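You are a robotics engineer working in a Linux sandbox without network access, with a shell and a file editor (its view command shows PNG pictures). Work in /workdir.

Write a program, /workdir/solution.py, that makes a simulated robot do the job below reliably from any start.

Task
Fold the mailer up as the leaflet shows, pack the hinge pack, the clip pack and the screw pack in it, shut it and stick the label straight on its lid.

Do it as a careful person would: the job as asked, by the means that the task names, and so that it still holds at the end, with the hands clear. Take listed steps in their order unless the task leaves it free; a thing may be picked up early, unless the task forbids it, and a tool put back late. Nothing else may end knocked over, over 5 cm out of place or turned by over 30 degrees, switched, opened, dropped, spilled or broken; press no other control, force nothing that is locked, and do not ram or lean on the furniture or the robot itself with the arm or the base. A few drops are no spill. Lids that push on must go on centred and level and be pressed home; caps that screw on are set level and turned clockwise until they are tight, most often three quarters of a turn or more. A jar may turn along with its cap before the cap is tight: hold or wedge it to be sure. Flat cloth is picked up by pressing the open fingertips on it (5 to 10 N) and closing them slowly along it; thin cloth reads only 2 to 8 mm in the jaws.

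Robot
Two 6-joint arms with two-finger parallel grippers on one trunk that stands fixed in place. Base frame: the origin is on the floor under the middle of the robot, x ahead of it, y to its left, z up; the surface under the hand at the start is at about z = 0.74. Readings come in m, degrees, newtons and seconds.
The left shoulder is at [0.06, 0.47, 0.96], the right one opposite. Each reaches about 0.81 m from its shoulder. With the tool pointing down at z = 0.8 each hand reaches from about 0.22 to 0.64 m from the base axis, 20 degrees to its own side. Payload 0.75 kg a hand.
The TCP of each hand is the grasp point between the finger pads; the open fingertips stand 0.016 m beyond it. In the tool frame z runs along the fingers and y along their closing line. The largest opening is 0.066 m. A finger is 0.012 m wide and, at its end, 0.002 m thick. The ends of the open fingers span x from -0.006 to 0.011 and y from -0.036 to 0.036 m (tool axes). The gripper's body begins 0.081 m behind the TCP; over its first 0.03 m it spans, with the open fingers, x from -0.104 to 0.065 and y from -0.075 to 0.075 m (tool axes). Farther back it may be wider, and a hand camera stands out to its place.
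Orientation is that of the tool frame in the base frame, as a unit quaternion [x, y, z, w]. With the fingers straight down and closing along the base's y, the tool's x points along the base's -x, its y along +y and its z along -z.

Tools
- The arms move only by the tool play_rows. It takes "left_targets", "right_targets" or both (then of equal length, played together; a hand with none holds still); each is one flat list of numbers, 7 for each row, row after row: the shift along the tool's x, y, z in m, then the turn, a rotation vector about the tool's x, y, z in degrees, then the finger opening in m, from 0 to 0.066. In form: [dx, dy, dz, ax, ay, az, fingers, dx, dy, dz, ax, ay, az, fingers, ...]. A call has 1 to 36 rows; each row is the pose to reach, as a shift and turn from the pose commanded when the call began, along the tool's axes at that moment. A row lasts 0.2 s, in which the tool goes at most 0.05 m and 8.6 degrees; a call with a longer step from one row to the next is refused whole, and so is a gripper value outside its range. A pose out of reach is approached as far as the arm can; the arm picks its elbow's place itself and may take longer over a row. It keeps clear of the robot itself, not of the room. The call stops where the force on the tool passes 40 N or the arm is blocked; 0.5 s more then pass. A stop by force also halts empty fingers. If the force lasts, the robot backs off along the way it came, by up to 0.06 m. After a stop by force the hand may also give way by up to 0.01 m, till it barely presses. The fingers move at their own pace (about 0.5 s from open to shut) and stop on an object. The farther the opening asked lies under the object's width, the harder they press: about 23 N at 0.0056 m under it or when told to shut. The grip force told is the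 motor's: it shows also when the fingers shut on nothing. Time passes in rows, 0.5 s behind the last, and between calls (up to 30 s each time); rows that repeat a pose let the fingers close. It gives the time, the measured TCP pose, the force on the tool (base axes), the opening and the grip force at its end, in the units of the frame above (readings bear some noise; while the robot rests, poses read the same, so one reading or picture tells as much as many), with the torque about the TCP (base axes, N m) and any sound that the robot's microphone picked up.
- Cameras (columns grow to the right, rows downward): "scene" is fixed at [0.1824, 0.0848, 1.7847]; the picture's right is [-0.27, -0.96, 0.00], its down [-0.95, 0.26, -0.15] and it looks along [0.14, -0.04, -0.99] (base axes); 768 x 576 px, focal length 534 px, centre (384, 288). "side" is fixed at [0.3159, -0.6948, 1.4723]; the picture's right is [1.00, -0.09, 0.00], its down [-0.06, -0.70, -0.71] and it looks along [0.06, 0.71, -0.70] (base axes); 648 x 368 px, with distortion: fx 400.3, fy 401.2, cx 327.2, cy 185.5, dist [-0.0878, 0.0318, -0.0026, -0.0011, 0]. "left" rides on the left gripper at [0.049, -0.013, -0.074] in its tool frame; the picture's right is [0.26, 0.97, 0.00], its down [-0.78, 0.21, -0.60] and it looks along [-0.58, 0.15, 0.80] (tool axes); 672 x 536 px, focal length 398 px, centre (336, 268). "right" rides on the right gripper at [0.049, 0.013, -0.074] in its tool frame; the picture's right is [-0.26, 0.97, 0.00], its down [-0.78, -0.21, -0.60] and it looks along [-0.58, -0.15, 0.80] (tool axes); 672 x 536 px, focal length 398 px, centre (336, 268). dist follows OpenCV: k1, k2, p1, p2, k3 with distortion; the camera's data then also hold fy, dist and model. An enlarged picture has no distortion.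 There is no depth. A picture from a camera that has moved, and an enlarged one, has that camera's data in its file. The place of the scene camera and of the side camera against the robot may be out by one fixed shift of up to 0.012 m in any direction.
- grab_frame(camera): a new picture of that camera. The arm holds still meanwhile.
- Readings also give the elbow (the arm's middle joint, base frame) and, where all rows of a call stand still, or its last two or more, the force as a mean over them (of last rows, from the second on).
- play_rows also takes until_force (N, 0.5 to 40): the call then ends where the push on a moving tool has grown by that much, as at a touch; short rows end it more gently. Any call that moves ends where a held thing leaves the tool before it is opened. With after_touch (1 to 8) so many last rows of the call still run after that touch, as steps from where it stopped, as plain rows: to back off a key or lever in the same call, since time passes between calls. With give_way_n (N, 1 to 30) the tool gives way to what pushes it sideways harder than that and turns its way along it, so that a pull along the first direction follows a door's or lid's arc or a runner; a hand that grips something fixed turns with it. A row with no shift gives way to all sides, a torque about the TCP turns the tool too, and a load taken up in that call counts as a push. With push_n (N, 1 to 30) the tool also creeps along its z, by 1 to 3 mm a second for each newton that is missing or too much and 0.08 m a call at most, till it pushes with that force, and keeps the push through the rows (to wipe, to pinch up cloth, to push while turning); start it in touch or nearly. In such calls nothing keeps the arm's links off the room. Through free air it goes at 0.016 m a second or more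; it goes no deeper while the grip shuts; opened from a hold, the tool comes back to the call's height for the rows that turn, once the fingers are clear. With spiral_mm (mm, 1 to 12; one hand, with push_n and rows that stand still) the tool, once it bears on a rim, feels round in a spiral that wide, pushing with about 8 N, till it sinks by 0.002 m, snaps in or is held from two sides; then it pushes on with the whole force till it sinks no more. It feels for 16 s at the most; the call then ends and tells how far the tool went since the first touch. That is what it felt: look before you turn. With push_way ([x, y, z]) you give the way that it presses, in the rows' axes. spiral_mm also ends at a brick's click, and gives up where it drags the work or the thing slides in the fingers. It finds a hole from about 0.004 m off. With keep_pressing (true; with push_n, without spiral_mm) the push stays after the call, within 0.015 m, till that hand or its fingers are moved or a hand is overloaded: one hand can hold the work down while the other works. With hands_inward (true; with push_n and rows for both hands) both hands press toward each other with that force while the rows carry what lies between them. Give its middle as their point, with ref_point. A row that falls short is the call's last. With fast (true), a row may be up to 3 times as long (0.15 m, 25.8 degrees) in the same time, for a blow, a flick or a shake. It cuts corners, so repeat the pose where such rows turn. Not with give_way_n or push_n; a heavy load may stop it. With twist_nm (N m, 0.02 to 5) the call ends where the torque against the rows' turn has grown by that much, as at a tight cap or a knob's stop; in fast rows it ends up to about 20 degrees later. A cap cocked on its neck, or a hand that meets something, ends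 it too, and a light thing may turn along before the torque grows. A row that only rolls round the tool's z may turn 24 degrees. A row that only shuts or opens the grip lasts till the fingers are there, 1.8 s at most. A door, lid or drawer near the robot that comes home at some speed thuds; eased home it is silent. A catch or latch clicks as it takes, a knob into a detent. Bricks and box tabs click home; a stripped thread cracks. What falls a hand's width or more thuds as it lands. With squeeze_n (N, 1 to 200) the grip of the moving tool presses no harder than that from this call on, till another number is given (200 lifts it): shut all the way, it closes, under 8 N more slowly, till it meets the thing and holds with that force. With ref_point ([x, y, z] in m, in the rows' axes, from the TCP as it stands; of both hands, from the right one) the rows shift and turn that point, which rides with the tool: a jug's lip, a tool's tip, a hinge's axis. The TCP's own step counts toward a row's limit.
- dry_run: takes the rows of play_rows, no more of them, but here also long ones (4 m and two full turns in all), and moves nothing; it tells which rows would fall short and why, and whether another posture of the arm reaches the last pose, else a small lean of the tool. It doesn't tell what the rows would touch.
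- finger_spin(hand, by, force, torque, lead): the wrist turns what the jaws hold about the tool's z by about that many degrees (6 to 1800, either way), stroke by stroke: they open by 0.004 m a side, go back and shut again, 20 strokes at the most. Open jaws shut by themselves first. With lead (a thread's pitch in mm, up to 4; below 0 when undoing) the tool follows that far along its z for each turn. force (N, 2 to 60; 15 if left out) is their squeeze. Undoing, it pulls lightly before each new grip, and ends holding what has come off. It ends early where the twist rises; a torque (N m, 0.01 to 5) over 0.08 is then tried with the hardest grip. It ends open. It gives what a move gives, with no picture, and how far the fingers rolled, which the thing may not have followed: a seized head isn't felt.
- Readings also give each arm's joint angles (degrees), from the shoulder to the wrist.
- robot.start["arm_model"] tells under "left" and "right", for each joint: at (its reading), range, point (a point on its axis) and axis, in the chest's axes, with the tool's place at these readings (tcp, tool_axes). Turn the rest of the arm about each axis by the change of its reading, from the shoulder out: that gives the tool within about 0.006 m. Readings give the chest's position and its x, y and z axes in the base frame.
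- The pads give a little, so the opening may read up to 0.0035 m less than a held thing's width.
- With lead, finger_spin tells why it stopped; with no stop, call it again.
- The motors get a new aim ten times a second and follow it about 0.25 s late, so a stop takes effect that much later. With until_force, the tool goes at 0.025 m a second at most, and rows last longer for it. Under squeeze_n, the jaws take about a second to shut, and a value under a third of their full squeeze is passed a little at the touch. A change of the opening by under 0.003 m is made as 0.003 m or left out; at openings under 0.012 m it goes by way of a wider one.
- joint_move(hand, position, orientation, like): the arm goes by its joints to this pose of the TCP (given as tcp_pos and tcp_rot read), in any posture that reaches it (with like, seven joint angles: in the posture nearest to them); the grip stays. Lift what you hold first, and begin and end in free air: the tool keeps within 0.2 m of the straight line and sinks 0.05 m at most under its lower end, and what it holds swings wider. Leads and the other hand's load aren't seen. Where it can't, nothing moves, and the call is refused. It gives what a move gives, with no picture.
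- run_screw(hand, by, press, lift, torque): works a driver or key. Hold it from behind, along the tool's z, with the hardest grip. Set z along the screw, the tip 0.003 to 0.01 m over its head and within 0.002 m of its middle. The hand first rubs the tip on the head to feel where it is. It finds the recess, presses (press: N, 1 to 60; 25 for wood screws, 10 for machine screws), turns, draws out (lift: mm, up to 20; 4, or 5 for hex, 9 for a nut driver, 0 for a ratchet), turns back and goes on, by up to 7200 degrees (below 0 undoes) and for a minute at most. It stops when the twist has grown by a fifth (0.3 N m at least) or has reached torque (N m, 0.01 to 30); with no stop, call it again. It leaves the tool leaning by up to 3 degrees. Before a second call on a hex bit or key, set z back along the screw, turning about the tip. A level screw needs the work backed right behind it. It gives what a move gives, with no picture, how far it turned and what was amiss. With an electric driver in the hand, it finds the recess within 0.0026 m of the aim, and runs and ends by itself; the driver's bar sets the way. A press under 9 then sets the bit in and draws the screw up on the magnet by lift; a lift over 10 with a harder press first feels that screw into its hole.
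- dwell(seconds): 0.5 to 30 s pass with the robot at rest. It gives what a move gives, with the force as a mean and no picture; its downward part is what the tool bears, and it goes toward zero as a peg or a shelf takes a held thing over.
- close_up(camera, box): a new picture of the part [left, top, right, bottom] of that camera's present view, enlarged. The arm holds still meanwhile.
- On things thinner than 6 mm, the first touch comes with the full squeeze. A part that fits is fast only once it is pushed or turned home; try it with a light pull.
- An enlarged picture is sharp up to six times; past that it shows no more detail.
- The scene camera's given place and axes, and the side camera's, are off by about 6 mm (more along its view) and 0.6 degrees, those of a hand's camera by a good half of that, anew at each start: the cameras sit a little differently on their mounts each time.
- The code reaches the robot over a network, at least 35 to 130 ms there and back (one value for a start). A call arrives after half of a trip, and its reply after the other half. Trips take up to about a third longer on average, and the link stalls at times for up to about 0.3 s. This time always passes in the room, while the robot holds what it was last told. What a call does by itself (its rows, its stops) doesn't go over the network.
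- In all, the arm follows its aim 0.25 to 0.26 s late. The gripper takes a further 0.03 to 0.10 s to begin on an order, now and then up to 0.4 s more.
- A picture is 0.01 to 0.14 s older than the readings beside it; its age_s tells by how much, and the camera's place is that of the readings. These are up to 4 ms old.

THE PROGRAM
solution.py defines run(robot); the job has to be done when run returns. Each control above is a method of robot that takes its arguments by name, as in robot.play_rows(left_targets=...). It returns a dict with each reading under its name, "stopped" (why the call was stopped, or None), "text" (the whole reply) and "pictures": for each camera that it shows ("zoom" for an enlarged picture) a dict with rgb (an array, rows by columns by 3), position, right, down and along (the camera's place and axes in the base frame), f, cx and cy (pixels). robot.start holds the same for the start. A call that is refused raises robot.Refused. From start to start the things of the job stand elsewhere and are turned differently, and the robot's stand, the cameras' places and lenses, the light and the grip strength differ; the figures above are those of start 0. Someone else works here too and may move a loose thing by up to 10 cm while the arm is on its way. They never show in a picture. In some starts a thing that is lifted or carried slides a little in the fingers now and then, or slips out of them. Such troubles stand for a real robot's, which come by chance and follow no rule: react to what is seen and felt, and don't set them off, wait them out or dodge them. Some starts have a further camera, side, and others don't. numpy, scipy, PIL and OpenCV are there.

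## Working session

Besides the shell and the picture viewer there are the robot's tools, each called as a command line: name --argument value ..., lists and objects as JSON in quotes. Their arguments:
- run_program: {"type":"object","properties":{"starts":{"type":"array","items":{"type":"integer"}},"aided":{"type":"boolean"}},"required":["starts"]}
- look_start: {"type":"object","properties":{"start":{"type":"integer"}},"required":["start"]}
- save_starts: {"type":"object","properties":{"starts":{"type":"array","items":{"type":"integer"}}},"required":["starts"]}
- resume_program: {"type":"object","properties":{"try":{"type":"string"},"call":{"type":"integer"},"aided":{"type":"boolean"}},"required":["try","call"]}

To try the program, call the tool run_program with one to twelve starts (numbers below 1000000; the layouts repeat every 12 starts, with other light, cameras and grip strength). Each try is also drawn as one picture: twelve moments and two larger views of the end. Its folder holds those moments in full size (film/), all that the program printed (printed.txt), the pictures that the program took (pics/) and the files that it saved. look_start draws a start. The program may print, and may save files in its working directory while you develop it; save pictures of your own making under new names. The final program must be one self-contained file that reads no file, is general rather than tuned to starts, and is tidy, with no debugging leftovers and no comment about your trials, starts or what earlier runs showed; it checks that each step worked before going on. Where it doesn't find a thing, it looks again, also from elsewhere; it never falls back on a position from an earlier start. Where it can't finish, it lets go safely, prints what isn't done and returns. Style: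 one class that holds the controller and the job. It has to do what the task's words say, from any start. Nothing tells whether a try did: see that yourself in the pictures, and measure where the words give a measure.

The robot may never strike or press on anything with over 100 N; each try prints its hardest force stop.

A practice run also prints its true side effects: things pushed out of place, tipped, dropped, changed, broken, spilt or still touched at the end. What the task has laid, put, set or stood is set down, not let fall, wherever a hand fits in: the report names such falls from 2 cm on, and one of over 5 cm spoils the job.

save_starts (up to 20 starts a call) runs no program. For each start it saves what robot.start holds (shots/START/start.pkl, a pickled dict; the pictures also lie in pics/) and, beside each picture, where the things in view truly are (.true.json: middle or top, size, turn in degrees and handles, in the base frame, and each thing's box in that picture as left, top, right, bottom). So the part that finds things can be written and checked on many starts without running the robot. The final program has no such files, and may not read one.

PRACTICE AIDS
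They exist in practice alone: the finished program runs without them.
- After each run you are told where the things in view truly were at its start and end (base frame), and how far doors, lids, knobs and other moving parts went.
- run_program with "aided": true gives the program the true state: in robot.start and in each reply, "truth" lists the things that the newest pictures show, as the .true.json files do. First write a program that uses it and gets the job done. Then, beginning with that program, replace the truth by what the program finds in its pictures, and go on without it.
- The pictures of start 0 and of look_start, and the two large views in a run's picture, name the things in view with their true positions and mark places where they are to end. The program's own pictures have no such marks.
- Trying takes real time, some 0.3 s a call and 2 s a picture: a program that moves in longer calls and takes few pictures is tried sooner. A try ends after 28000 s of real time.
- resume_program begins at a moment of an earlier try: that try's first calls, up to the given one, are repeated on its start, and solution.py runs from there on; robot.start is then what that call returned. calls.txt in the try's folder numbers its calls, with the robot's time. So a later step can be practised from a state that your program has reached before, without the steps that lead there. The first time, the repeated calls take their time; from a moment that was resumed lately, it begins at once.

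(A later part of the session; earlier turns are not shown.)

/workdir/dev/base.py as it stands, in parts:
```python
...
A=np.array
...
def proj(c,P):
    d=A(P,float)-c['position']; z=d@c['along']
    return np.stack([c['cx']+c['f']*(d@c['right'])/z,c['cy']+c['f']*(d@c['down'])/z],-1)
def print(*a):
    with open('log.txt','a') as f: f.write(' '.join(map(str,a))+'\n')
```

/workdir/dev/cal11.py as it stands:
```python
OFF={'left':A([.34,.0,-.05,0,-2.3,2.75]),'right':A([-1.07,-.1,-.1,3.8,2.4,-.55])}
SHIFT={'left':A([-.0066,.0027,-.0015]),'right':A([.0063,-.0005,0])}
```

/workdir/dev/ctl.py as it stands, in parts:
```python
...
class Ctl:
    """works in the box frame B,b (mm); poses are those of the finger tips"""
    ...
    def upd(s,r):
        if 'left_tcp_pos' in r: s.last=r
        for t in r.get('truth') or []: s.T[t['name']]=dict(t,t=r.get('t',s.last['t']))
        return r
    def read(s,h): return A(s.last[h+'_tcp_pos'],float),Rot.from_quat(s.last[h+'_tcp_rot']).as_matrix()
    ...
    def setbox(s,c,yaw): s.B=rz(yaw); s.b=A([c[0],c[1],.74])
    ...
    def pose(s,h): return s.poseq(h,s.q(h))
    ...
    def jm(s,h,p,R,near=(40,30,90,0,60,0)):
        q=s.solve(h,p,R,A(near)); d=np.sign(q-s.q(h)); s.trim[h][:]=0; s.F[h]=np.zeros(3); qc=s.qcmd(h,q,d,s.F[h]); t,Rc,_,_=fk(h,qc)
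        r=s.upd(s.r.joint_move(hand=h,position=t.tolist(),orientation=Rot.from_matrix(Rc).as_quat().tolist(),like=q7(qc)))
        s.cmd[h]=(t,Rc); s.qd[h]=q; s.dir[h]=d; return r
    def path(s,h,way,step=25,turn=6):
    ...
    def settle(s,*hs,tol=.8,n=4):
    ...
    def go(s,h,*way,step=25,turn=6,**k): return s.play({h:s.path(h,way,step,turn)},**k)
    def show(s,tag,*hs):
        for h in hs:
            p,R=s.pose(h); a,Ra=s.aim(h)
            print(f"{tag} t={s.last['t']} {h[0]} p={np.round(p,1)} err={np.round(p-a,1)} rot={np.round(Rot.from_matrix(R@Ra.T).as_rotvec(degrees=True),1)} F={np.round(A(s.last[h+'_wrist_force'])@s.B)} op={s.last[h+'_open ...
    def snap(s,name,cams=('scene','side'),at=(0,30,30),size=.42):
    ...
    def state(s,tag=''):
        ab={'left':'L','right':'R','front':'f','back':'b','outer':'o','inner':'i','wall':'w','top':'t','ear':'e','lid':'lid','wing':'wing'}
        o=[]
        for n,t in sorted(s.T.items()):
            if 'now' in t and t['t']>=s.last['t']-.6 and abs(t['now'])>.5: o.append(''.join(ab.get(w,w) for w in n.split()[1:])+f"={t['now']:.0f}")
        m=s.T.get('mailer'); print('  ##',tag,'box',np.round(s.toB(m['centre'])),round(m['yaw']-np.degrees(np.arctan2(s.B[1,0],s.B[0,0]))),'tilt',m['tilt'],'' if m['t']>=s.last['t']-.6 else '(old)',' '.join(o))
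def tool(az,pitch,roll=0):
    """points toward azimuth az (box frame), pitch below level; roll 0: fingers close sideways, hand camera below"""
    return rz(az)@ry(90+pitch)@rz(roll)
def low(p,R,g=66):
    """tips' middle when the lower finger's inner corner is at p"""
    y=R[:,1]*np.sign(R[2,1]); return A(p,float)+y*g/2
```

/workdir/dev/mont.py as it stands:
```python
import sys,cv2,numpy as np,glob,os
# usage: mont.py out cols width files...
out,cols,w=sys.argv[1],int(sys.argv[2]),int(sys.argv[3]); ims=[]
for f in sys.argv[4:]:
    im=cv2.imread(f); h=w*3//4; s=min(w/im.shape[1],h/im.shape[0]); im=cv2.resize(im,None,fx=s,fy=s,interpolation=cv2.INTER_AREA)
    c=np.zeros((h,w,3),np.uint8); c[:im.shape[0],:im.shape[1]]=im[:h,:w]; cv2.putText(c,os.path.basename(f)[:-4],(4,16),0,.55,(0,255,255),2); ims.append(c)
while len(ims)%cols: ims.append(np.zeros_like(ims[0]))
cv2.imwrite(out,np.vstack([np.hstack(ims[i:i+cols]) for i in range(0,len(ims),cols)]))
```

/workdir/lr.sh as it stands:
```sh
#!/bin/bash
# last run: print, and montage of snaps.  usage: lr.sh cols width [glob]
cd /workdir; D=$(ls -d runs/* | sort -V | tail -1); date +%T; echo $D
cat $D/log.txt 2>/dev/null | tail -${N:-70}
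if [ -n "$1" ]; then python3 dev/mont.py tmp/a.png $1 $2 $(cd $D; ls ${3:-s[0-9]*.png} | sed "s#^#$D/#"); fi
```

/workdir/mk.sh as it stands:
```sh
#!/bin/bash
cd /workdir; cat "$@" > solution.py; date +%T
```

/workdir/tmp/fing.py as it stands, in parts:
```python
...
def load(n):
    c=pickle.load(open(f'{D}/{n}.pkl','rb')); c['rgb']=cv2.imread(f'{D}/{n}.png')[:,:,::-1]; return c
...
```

run_program --starts '[11]' --aided true

```text
start 11: the program ran to its end; ended at 50 s after 36 calls; force stops 0; side effects: pk mailer back is still touched; picture: runs/008_start11/film.png
truly, at the start (base frame, m): mailer middle [0.342, 0.01, 0.741], turned -81.0 degrees; hinge pack middle [0.405, 0.233, 0.748], turned 148.0 degrees; mailer inside top [0.346, 0.011, 0.743], turned -81.0 degrees; clip pack middle [0.309, 0.279, 0.748], turned -5.0 degrees; screw pack middle [0.574, 0.427, 0.748], turned 124.0 degrees; label middle [0.455, -0.428, 0.815], turned -66.0 degrees; mailer left back ear middle [0.403, 0.14, 0.741], turned to 0.0 degrees (shut 90.0, open 0.0); mailer left inner wall middle [0.313, 0.195, 0.741], turned to 0.0 degrees (shut 90.0, open 0.0); mailer left lid wing middle [0.486, 0.141, 0.741], turned to 0.0 degrees (shut 90.0, open 0.0); mailer right outer wall middle [0.362, -0.114, 0.741], turned to -0.0 degrees (shut 90.0, open 0.0); mailer left wall top middle [0.317, 0.165, 0.741], turned to 0.0 degrees (shut 90.0, open 0.0); mailer right wall top middle [0.367, -0.145, 0.741], turned to 0.0 degrees (shut 90.0, open 0.0); mailer right front ear middle [0.282, -0.12, 0.741], turned to -0.0 degrees (shut 90.0, open 0.0); mailer right inner wall middle [0.371, -0.175, 0.741], turned to 0.0 degrees (shut 90.0, open 0.0); mailer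 left outer wall middle [0.322, 0.134, 0.741], turned to -0.0 degrees (shut 90.0, open 0.0); mailer right back ear middle [0.44, -0.095, 0.741], turned to 0.0 degrees (shut 90.0, open 0.0)
truly, at the end (base frame, m): mailer middle [0.345, 0.008, 0.742], turned -81.0 degrees; hinge pack middle [0.405, 0.233, 0.748], turned 148.0 degrees; mailer inside top [0.349, 0.008, 0.743], turned -81.0 degrees; clip pack middle [0.309, 0.279, 0.748], turned -5.0 degrees; screw pack middle [0.574, 0.427, 0.748], turned 124.0 degrees; label middle [0.455, -0.428, 0.815], turned -66.0 degrees; mailer right back ear middle [0.442, -0.097, 0.742], turned to 0.0 degrees (shut 90.0, open 0.0); mailer left back ear middle [0.405, 0.137, 0.742], turned to 0.0 degrees (shut 90.0, open 0.0); mailer back wall middle [0.425, 0.02, 0.741], turned to 0.0 degrees (shut 90.0, open 0.0); mailer right wall top middle [0.369, -0.147, 0.742], turned to -0.0 degrees (shut 90.0, open 0.0); mailer right outer wall middle [0.364, -0.117, 0.742], turned to -0.0 degrees (shut 90.0, open 0.0); mailer right inner wall middle [0.374, -0.177, 0.742], turned to -0.0 degrees (shut 90.0, open 0.0); mailer left outer wall middle [0.325, 0.132, 0.742], turned to 0.0 degrees (shut 90.0, open 0.0); mailer right lid wing middle [0.522, -0.073, 0.742], turned to 0.0 degrees (shut 90.0, open 0.0); mailer left lid wing middle [0.488, 0.138, 0.742], turned to 0.0 degrees (shut 90.0, open 0.0); mailer left wall top middle [0.32, 0.163, 0.742], turned to -0.0 degrees (shut 90.0, open 0.0)
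truly, parts that move: mailer left back ear turns from 90 (shut) to 0 (open) degrees: 0 at the start, 0 to 0 on the way, 0 at the end; mailer left inner wall turns from 90 (shut) to 0 (open) degrees: 0 at the start, 0 to 0 on the way, 0 at the end; mailer left lid wing turns from 90 (shut) to 0 (open) degrees: 0 at the start, 0 to 0 on the way, 0 at the end; mailer right outer wall turns from 90 (shut) to 0 (open) degrees: -0 at the start, -0 to -0 on the way, -0 at the end; mailer left wall top turns from 90 (shut) to 0 (open) degrees: 0 at the start, 0 to 0 on the way, -0 at the end; mailer right wall top turns from 90 (shut) to 0 (open) degrees: 0 at the start, 0 to 0 on the way, -0 at the end; mailer right front ear turns from 90 (shut) to 0 (open) degrees: -0 at the start, -0 to -0 on the way, -0 at the end; mailer right inner wall turns from 90 (shut) to 0 (open) degrees: 0 at the start, 0 to 0 on the way, -0 at the end
```

```bash
cd /workdir; ./lr.sh 4 380
```

```text
05:18:03
runs/008_start11
press t=10.5 l p=[-56.2  72.7   6.2] err=[3.8 2.7 3.2] rot=[ 1.6  0.1 -2. ] F=[-2. -3. 24.] op=0.0 
push t=16.7 r p=[138.9  82.9   5.4] err=[10.6  6.9  0.6] rot=[-0.  -0.5 -1.1] F=[ 8. -6.  6.] op=14.7 
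crank t=19.1 r p=[117.   75.7  32. ] err=[-0.8 -0.3 -0.6] rot=[-0.3 -0.1 -0.1] F=[ 0. -1. -3.] op=14.5 
  ## crank box [2. 2. 2.] 0 tilt 0  
  ## rel box [2. 2. 2.] 0 tilt 0  
  ## rel5 box [2. 2. 2.] 0 tilt 0  
face t=30.9 r p=[117.   76.3  29.3] err=[ 0.5  0.3 -1.6] rot=[-0.5 -0.1 -0.1] F=[ 1.  0. -3.] op=0.0 
  ## f60 box [2. 2. 2.] 0 tilt 0  
  ## r60 box [2. 2. 2.] 0 tilt 0  
face t=35.3 r p=[97.7 77.  38.9] err=[-1.3  1.   1.4] rot=[-0.1  0.2 -0.3] F=[ 2. -3. -0.] op=0.0 
  ## f90 box [2. 2. 2.] 0 tilt 0  
  ## r90 box [2. 3. 2.] 0 tilt 0  
face t=40.6 r p=[84.7 76.  35.8] err=[-1.8 -0.  -0.7] rot=[-0.3  0.1 -0.3] F=[ 2. -5.  3.] op=0.0 
  ## f110 box [2. 3. 2.] 0 tilt 0  
  ## r110 box [2. 3. 2.] 0 tilt 0  
face t=46.8 r p=[74.1 75.5 30.4] err=[-1.  -0.5 -1. ] rot=[-0.4 -0.1  0. ] F=[ 2. -5.  2.] op=0.0 
  ## f130 box [2. 3. 2.] 0 tilt 0  
  ## r130 box [2. 3. 2.] 0 tilt 0  
```

View /workdir/tmp/a.png

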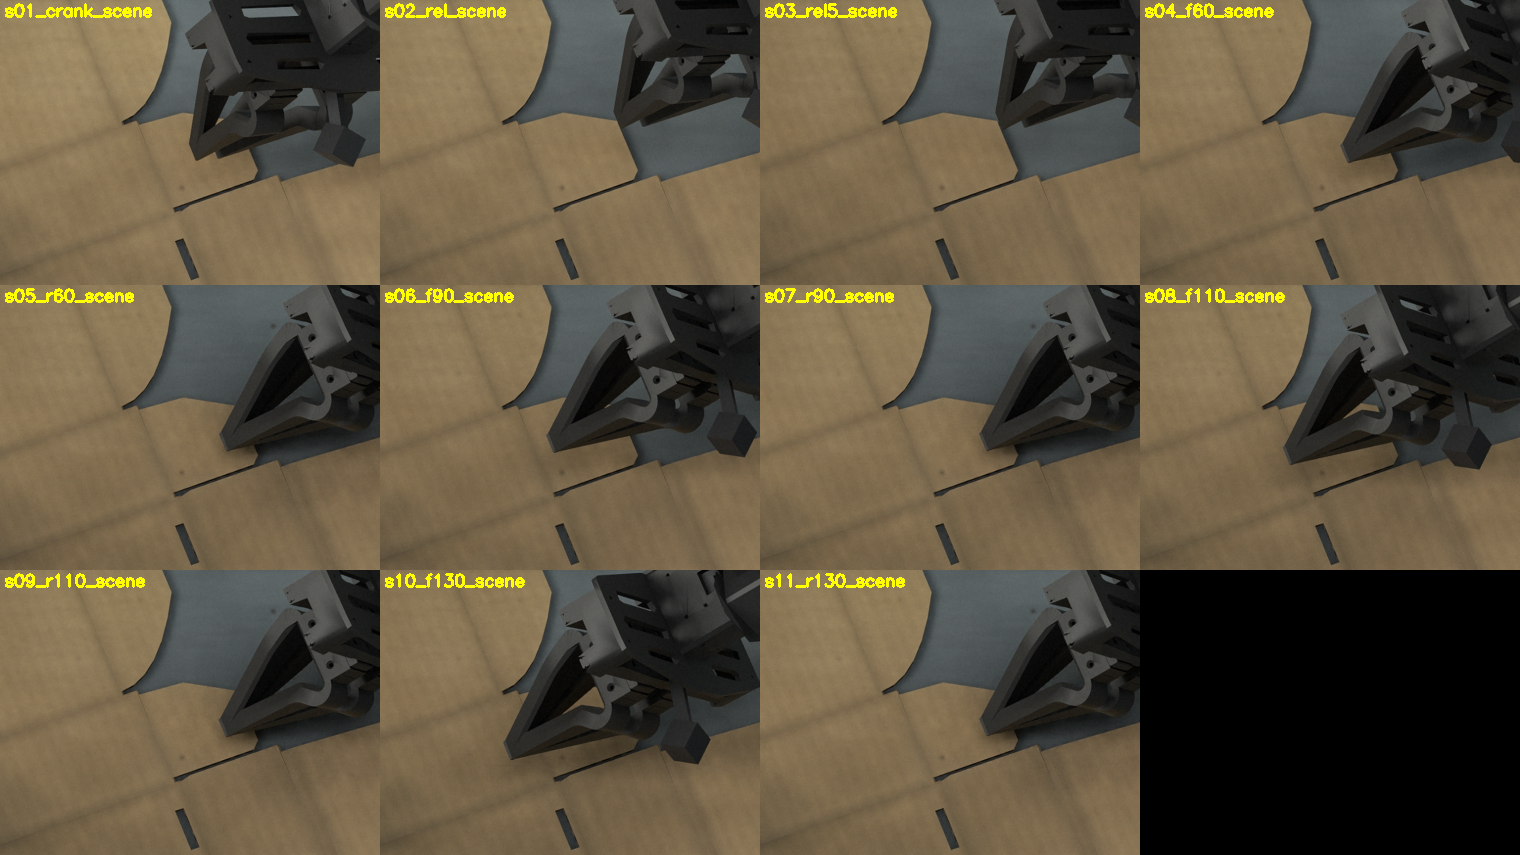

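```bash
cd /workdir; cat > dev/e4.py <<'E'
def run(robot):
    c=Ctl(robot,OFF,SHIFT); c.setbox([.342,.010],-81)
    R=tool(180,70,90); g=24; c.jm('right',low((170,76,50),R,g),R); c.go('right',(None,None,g))
    c.jm('left',(-60,40,60),tool(20,55,0)); c.go('left',(None,None,0),((-60,70,15),)); c.settle('left')
    c.go('left',((-60,70,4),),(None,None,None,(0,0,-14)),step=4); c.show('press','left')
    pt=lambda a,r:low((95.5+r*np.cos(np.radians(a)),76,1.+r*np.sin(np.radians(a))),R,g)
    sn=lambda n:c.snap(n,('scene',),at=(110,76,20),size=.2)
    def sh(t):
        p,Q=c.pose('right'); p=p-(low((0,0,0),Q,g)); print(t,np.round(p,1),'r',round(np.hypot(p[0]-95.5,p[2]-1.5),1),np.round(A(c.last['right_wrist_force'])@c.B))
    c.go('right',(low((155,76,10),R,g),)); c.settle('right')
    for x,z in ((153,3),(153,1),(150,.5),(146,.5),(142,.5),(138,.5)):
        c.go('right',(low((x,76,z),R,g),),step=4); sh('push')
    for a in (3,6,10,15,20,30,40,50): c.go('right',(pt(a,41),),step=3); sh(a)
    sn('crank')
    c.go('right',(pt(50,70),)); sn('rel'); robot.dwell(seconds=5); c.upd(robot.dwell(seconds=1)); sn('rel5')
    R=tool(180,35,90)
    c.go('right',(low((165,76,10),R,g),R,0)); g=0
    def face(a,r=36):
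        a=np.radians(a); return A([95.5+r*np.cos(a)+3.5*np.sin(a),76,1.5+r*np.sin(a)-3.5*np.cos(a)])
    a0=10
    if c.T['mailer right back ear']['now']<8: return
    for top in (60,90,110,130):
        c.go('right',*[(face(a),) for a in range(a0,top+1,10)]); c.show('face','right'); sn(f'f{top}')
        c.go('right',*[(face(a),) for a in range(top,a0-1,-10)]); sn(f'r{top}')
E
./mk.sh dev/base.py dev/kin.py dev/ctl.py dev/cal11.py dev/e4.py
```

```text
05:19:17
```

run_program --starts '[11]' --aided true

```text
start 11: the program ran to its end; ended at 55 s after 44 calls; force stops 0; side effects: pk mailer back is still touched; picture: runs/009_start11/film.png
truly, at the start (base frame, m): mailer middle [0.342, 0.01, 0.741], turned -81.0 degrees; hinge pack middle [0.405, 0.233, 0.748], turned 148.0 degrees; mailer inside top [0.346, 0.011, 0.743], turned -81.0 degrees; clip pack middle [0.309, 0.279, 0.748], turned -5.0 degrees; screw pack middle [0.574, 0.427, 0.748], turned 124.0 degrees; label middle [0.455, -0.428, 0.815], turned -66.0 degrees; mailer left back ear middle [0.403, 0.14, 0.741], turned to 0.0 degrees (shut 90.0, open 0.0); mailer left inner wall middle [0.313, 0.195, 0.741], turned to 0.0 degrees (shut 90.0, open 0.0); mailer left lid wing middle [0.486, 0.141, 0.741], turned to 0.0 degrees (shut 90.0, open 0.0); mailer right outer wall middle [0.362, -0.114, 0.741], turned to -0.0 degrees (shut 90.0, open 0.0); mailer left wall top middle [0.317, 0.165, 0.741], turned to 0.0 degrees (shut 90.0, open 0.0); mailer right wall top middle [0.367, -0.145, 0.741], turned to 0.0 degrees (shut 90.0, open 0.0); mailer right front ear middle [0.282, -0.12, 0.741], turned to -0.0 degrees (shut 90.0, open 0.0); mailer right inner wall middle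 [0.371, -0.175, 0.741], turned to 0.0 degrees (shut 90.0, open 0.0); mailer left outer wall middle [0.322, 0.134, 0.741], turned to -0.0 degrees (shut 90.0, open 0.0); mailer right back ear middle [0.44, -0.095, 0.741], turned to 0.0 degrees (shut 90.0, open 0.0)
truly, at the end (base frame, m): mailer middle [0.346, 0.008, 0.742], turned -80.0 degrees; hinge pack middle [0.405, 0.233, 0.748], turned 148.0 degrees; mailer inside top [0.349, 0.008, 0.743], turned -80.0 degrees; clip pack middle [0.309, 0.279, 0.748], turned -5.0 degrees; screw pack middle [0.574, 0.427, 0.748], turned 124.0 degrees; label middle [0.455, -0.428, 0.815], turned -66.0 degrees; mailer right back ear middle [0.443, -0.083, 0.762], turned to 62.0 degrees (shut 90.0, open 0.0); mailer left back ear middle [0.404, 0.138, 0.742], turned to 0.0 degrees (shut 90.0, open 0.0); mailer back wall middle [0.426, 0.021, 0.741], turned to 0.0 degrees (shut 90.0, open 0.0); mailer right wall top middle [0.372, -0.147, 0.742], turned to -0.0 degrees (shut 90.0, open 0.0); mailer right outer wall middle [0.367, -0.117, 0.742], turned to 0.0 degrees (shut 90.0, open 0.0); mailer right inner wall middle [0.377, -0.177, 0.742], turned to -0.0 degrees (shut 90.0, open 0.0); mailer left outer wall middle [0.324, 0.132, 0.742], turned to 0.0 degrees (shut 90.0, open 0.0); mailer right lid wing middle [0.524, -0.07, 0.742], turned to 0.0 degrees (shut 90.0, open 0.0); mailer left lid wing middle [0.487, 0.141, 0.742], turned to 0.0 degrees (shut 90.0, open 0.0); mailer left wall top middle [0.319, 0.162, 0.742], turned to -0.0 degrees (shut 90.0, open 0.0)
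truly, parts that move: mailer left back ear turns from 90 (shut) to 0 (open) degrees: 0 at the start, 0 to 0 on the way, 0 at the end; mailer left inner wall turns from 90 (shut) to 0 (open) degrees: 0 at the start, 0 to 0 on the way, 0 at the end; mailer left lid wing turns from 90 (shut) to 0 (open) degrees: 0 at the start, 0 to 0 on the way, 0 at the end; mailer right outer wall turns from 90 (shut) to 0 (open) degrees: -0 at the start, -0 to -0 on the way, 0 at the end; mailer left wall top turns from 90 (shut) to 0 (open) degrees: 0 at the start, 0 to 0 on the way, -0 at the end; mailer right wall top turns from 90 (shut) to 0 (open) degrees: 0 at the start, 0 to 0 on the way, -0 at the end; mailer right front ear turns from 90 (shut) to 0 (open) degrees: -0 at the start, -0 to -0 on the way, -0 at the end; mailer right inner wall turns from 90 (shut) to 0 (open) degrees: 0 at the start, 0 to 0 on the way, -0 at the end
```

```bash
cd /workdir; ./lr.sh 4 380
```

```text
05:20:53
runs/009_start11
press t=9.9 l p=[-57.6  72.2   6.1] err=[2.4 2.2 2.1] rot=[ 1.3 -0.1 -1.2] F=[-5. -3. 20.] op=0.0 
push [152.8  76.    3.8] r 57.3 [ 3. -5.  2.]
push [152.6  76.4   2.4] r 57.1 [ 2. -4.  2.]
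push [150.   76.2   1. ] r 54.5 [ 4. -4.  1.]
push [145.9  75.4   0.8] r 50.4 [ 4. -5.  2.]
push [144.9  76.1   0.6] r 49.4 [ 5. -6.  2.]
push [144.6  76.4   0.5] r 49.1 [ 7. -8.  4.]
3 [143.9  78.1   2.3] r 48.4 [ 3.  1. -3.]
6 [143.7  79.1   4. ] r 48.3 [ 3.  3. -4.]
10 [143.5  79.5   6.9] r 48.3 [ 3.  0. -6.]
15 [143.   79.5  10.6] r 48.4 [ 3.  2. -3.]
20 [142.3  79.6  13.7] r 48.3 [ 3. -1. -4.]
30 [140.   79.6  20.3] r 48.3 [ 4. -1. -3.]
40 [136.6  79.2  27.1] r 48.4 [ 4. -2. -2.]
50 [131.8  79.8  33.7] r 48.6 [ 5. -2. -1.]
  ## crank box [2. 3. 2.] 1 tilt 0  Rbe=42
  ## rel box [2. 3. 2.] 1 tilt 0  Rbe=16
  ## rel5 box [2. 3. 2.] 1 tilt 0  Rbe=16
face t=35.9 r p=[119.9  78.1  31.4] err=[3.3 2.1 0.5] rot=[-0.1 -0.3 -0.6] F=[ 2. -1. -3.] op=0.0 
  ## f60 box [3. 4. 2.] 1 tilt 0  Rbe=54
  ## r60 box [3. 4. 2.] 1 tilt 0  Rbe=30
face t=40.2 r p=[102.2  77.7  37.3] err=[ 3.2  1.7 -0.2] rot=[-0.1 -0.1 -0.4] F=[ 2. -3. -1.] op=0.0 
  ## f90 box [3. 4. 2.] 1 tilt 0  Rbe=82
  ## r90 box [3. 4. 2.] 1 tilt 0  Rbe=40
face t=45.6 r p=[88.  76.9 36.8] err=[1.5 0.9 0.3] rot=[-0.2 -0.1 -0.3] F=[ 3. -6.  3.] op=0.0 
  ## f110 box [3. 4. 2.] 1 tilt 0  Rbe=104
  ## r110 box [3. 4. 2.] 1 tilt 0  Rbe=52
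face t=51.8 r p=[77.5 77.2 31.6] err=[2.4 1.2 0.3] rot=[-0.5 -0.1 -0.9] F=[ 3. -5.  3.] op=0.0 
  ## f130 box [3. 4. 2.] 1 tilt 0  Rbe=122
  ## r130 box [3. 4. 2.] 1 tilt 0  Rbe=62
```

```bash
cd /workdir; cat > dev/e5.py <<'E'
def run(robot):
    import os
    print(os.getcwd(),os.path.exists('/workdir/runs'),os.listdir('.'))
    c=Ctl(robot,OFF,SHIFT); c.setbox([.342,.010],-81)
    c.cams=pickle.load(open('/workdir/shots/11/start.pkl','rb'))['pictures'] if os.path.exists('/workdir/shots') else None
    sn=lambda n:(c.upd(robot.close_up(camera='scene',box=[380,220,540,340])),c.state(n))
    R=tool(180,35,90)
    def face(a,r=36):
        a=np.radians(a); return A([98+r*np.cos(a)+3.5*np.sin(a),79,1.5+r*np.sin(a)-3.5*np.cos(a)])
    def cyc(top,hold,a0=40):
        c.go('right',*[(face(a),tool(180,np.interp(a,[100,170],[35,75]),90)) for a in range(a0,top+1,10)])
        if hold: c.upd(robot.dwell(seconds=hold))
        sn(f'f{top} hold {hold}')
        c.go('right',*[(face(a),tool(180,np.interp(a,[100,170],[35,75]),90)) for a in range(top,a0-1,-10)]); sn(f'r{top}')
    cyc(130,0); cyc(130,0); cyc(130,10); cyc(130,30); c.upd(robot.dwell(seconds=30)); sn('wait'); cyc(100,0); cyc(150,0); cyc(170,0); cyc(180,0);  cyc(180,20); c.upd(robot.dwell(seconds=30)); sn('wait')
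E
./mk.sh dev/base.py dev/kin.py dev/ctl.py dev/cal11.py dev/e5.py; tail -2 runs/009_start11/calls.txt
```

```text
05:21:15
43 55.1 s play_rows
44 55.2 s close_up
```

resume_program --try "009_start11" --call 43 --aided true

```text
start 11: the program ran to its end; ended at 232 s after 43 calls; force stops 0; side effects: pk mailer back is still touched; picture: runs/010_start11/film.png
truly, at the start (base frame, m): mailer middle [0.342, 0.01, 0.741], turned -81.0 degrees; hinge pack middle [0.405, 0.233, 0.748], turned 148.0 degrees; mailer inside top [0.346, 0.011, 0.743], turned -81.0 degrees; clip pack middle [0.309, 0.279, 0.748], turned -5.0 degrees; screw pack middle [0.574, 0.427, 0.748], turned 124.0 degrees; label middle [0.455, -0.428, 0.815], turned -66.0 degrees; mailer left back ear middle [0.403, 0.14, 0.741], turned to 0.0 degrees (shut 90.0, open 0.0); mailer left inner wall middle [0.313, 0.195, 0.741], turned to 0.0 degrees (shut 90.0, open 0.0); mailer left lid wing middle [0.486, 0.141, 0.741], turned to 0.0 degrees (shut 90.0, open 0.0); mailer right outer wall middle [0.362, -0.114, 0.741], turned to -0.0 degrees (shut 90.0, open 0.0); mailer left wall top middle [0.317, 0.165, 0.741], turned to 0.0 degrees (shut 90.0, open 0.0); mailer right wall top middle [0.367, -0.145, 0.741], turned to 0.0 degrees (shut 90.0, open 0.0); mailer right front ear middle [0.282, -0.12, 0.741], turned to -0.0 degrees (shut 90.0, open 0.0); mailer right inner wall middle [0.371, -0.175, 0.741], turned to 0.0 degrees (shut 90.0, open 0.0); mailer left outer wall middle [0.322, 0.134, 0.741], turned to -0.0 degrees (shut 90.0, open 0.0); mailer right back ear middle [0.44, -0.095, 0.741], turned to 0.0 degrees (shut 90.0, open 0.0)
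truly, at the end (base frame, m): mailer middle [0.346, 0.008, 0.742], turned -80.0 degrees; hinge pack middle [0.405, 0.233, 0.748], turned 148.0 degrees; mailer inside top [0.35, 0.008, 0.743], turned -80.0 degrees; clip pack middle [0.309, 0.279, 0.748], turned -5.0 degrees; screw pack middle [0.574, 0.427, 0.748], turned 124.0 degrees; label middle [0.455, -0.428, 0.815], turned -66.0 degrees; mailer right back ear middle [0.44, -0.067, 0.765], turned to 102.8 degrees (shut 90.0, open 0.0); mailer left back ear middle [0.405, 0.138, 0.742], turned to 0.0 degrees (shut 90.0, open 0.0); mailer back wall middle [0.426, 0.021, 0.741], turned to -0.0 degrees (shut 90.0, open 0.0); mailer right wall top middle [0.372, -0.147, 0.742], turned to -0.0 degrees (shut 90.0, open 0.0); mailer right outer wall middle [0.367, -0.117, 0.742], turned to -0.0 degrees (shut 90.0, open 0.0); mailer left outer wall middle [0.324, 0.132, 0.742], turned to 0.0 degrees (shut 90.0, open 0.0); mailer right inner wall middle [0.377, -0.177, 0.742], turned to 0.0 degrees (shut 90.0, open 0.0); mailer right lid wing middle [0.524, -0.07, 0.742], turned to 0.0 degrees (shut 90.0, open 0.0); mailer left lid wing middle [0.488, 0.14, 0.742], turned to 0.0 degrees (shut 90.0, open 0.0); mailer left wall top middle [0.319, 0.162, 0.742], turned to -0.0 degrees (shut 90.0, open 0.0)
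truly, parts that move: mailer left back ear turns from 90 (shut) to 0 (open) degrees: 0 at the start, 0 to 0 on the way, 0 at the end; mailer left inner wall turns from 90 (shut) to 0 (open) degrees: 0 at the start, 0 to 0 on the way, 0 at the end; mailer left lid wing turns from 90 (shut) to 0 (open) degrees: 0 at the start, 0 to 0 on the way, 0 at the end; mailer right outer wall turns from 90 (shut) to 0 (open) degrees: -0 at the start, -0 to -0 on the way, -0 at the end; mailer left wall top turns from 90 (shut) to 0 (open) degrees: 0 at the start, 0 to 0 on the way, -0 at the end; mailer right wall top turns from 90 (shut) to 0 (open) degrees: 0 at the start, 0 to 0 on the way, -0 at the end; mailer right front ear turns from 90 (shut) to 0 (open) degrees: -0 at the start, -0 to -0 on the way, -0 at the end; mailer right inner wall turns from 90 (shut) to 0 (open) degrees: 0 at the start, 0 to 0 on the way, 0 at the end
```

```bash
cd /workdir; ./lr.sh
```

```text
05:26:28
runs/010_start11
/workdir/runs/010_start11 True ['.link', 'solution.py', 'printed.txt']
  ## f130 hold 0 box [3. 4. 2.] 1 tilt 0  Rbe=118
  ## r130 box [3. 4. 2.] 1 tilt 0  Rbe=64
  ## f130 hold 0 box [3. 4. 2.] 1 tilt 0  Rbe=117
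  ## r130 box [3. 4. 2.] 1 tilt 0  Rbe=65
  ## f130 hold 10 box [3. 4. 2.] 1 tilt 0  Rbe=116
  ## r130 box [3. 4. 2.] 1 tilt 0  Rbe=66
  ## f130 hold 30 box [3. 4. 2.] 1 tilt 0  Rbe=116
  ## r130 box [3. 4. 2.] 1 tilt 0  Rbe=67
  ## wait box [3. 4. 2.] 1 tilt 0  Rbe=67
  ## f100 hold 0 box [3. 4. 2.] 1 tilt 0  Rbe=89
  ## r100 box [3. 4. 2.] 1 tilt 0  Rbe=67
  ## f150 hold 0 box [3. 4. 2.] 1 tilt 0  Rbe=138
  ## r150 box [3. 4. 2.] 1 tilt 0  Rbe=72
  ## f170 hold 0 box [3. 4. 2.] 1 tilt 0  Rbe=160
  ## r170 box [3. 4. 2.] 1 tilt 0  Rbe=83
  ## f180 hold 0 box [3. 4. 2.] 1 tilt 0  Rbe=170
  ## r180 box [3. 4. 2.] 1 tilt 0  Rbe=90
  ## f180 hold 20 box [3. 4. 2.] 1 tilt 0  Rbe=171
  ## r180 box [3. 4. 2.] 1 tilt 0  Rbe=103
  ## wait box [3. 4. 2.] 1 tilt 0  Rbe=103
```

```bash
cd /workdir
cat > tmp/space.py <<'E'
exec(open('dev/base.py').read())
ims=[]
for s in (0,1,3,4,5,7,9,10,11):
    c=pickle.load(open(f'shots/{s}/start.pkl','rb'))['pictures']['scene']
    Y,X=np.meshgrid(np.arange(.5,-.5,-.002),np.arange(.82,.1,-.002))
    uv=proj(c,np.stack([X,Y,X*0+.74],-1)).astype(np.float32)-.5
    o=cv2.remap(c['rgb'][:,:,::-1].copy(),uv[...,0],uv[...,1],cv2.INTER_LINEAR); o=(255*(o/255.)**.7).astype(np.uint8)
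    for x in (.2,.3,.4,.5,.6,.7): r=int((.82-x)/.002); o[r,::4]=(0,255,255); cv2.putText(o,str(x),(0,r),0,.4,(0,255,255))
    for y in (-.4,-.2,0,.2,.4): o[::4,int((.5-y)/.002)]=(0,255,255)
    cv2.putText(o,str(s),(460,20),0,.7,(0,0,255),2); ims.append(o)
cv2.imwrite('tmp/a.png',np.vstack([np.hstack(ims[i:i+3]) for i in (0,3,6)]))
E
python3 tmp/space.py
```

```text
(no output)
```

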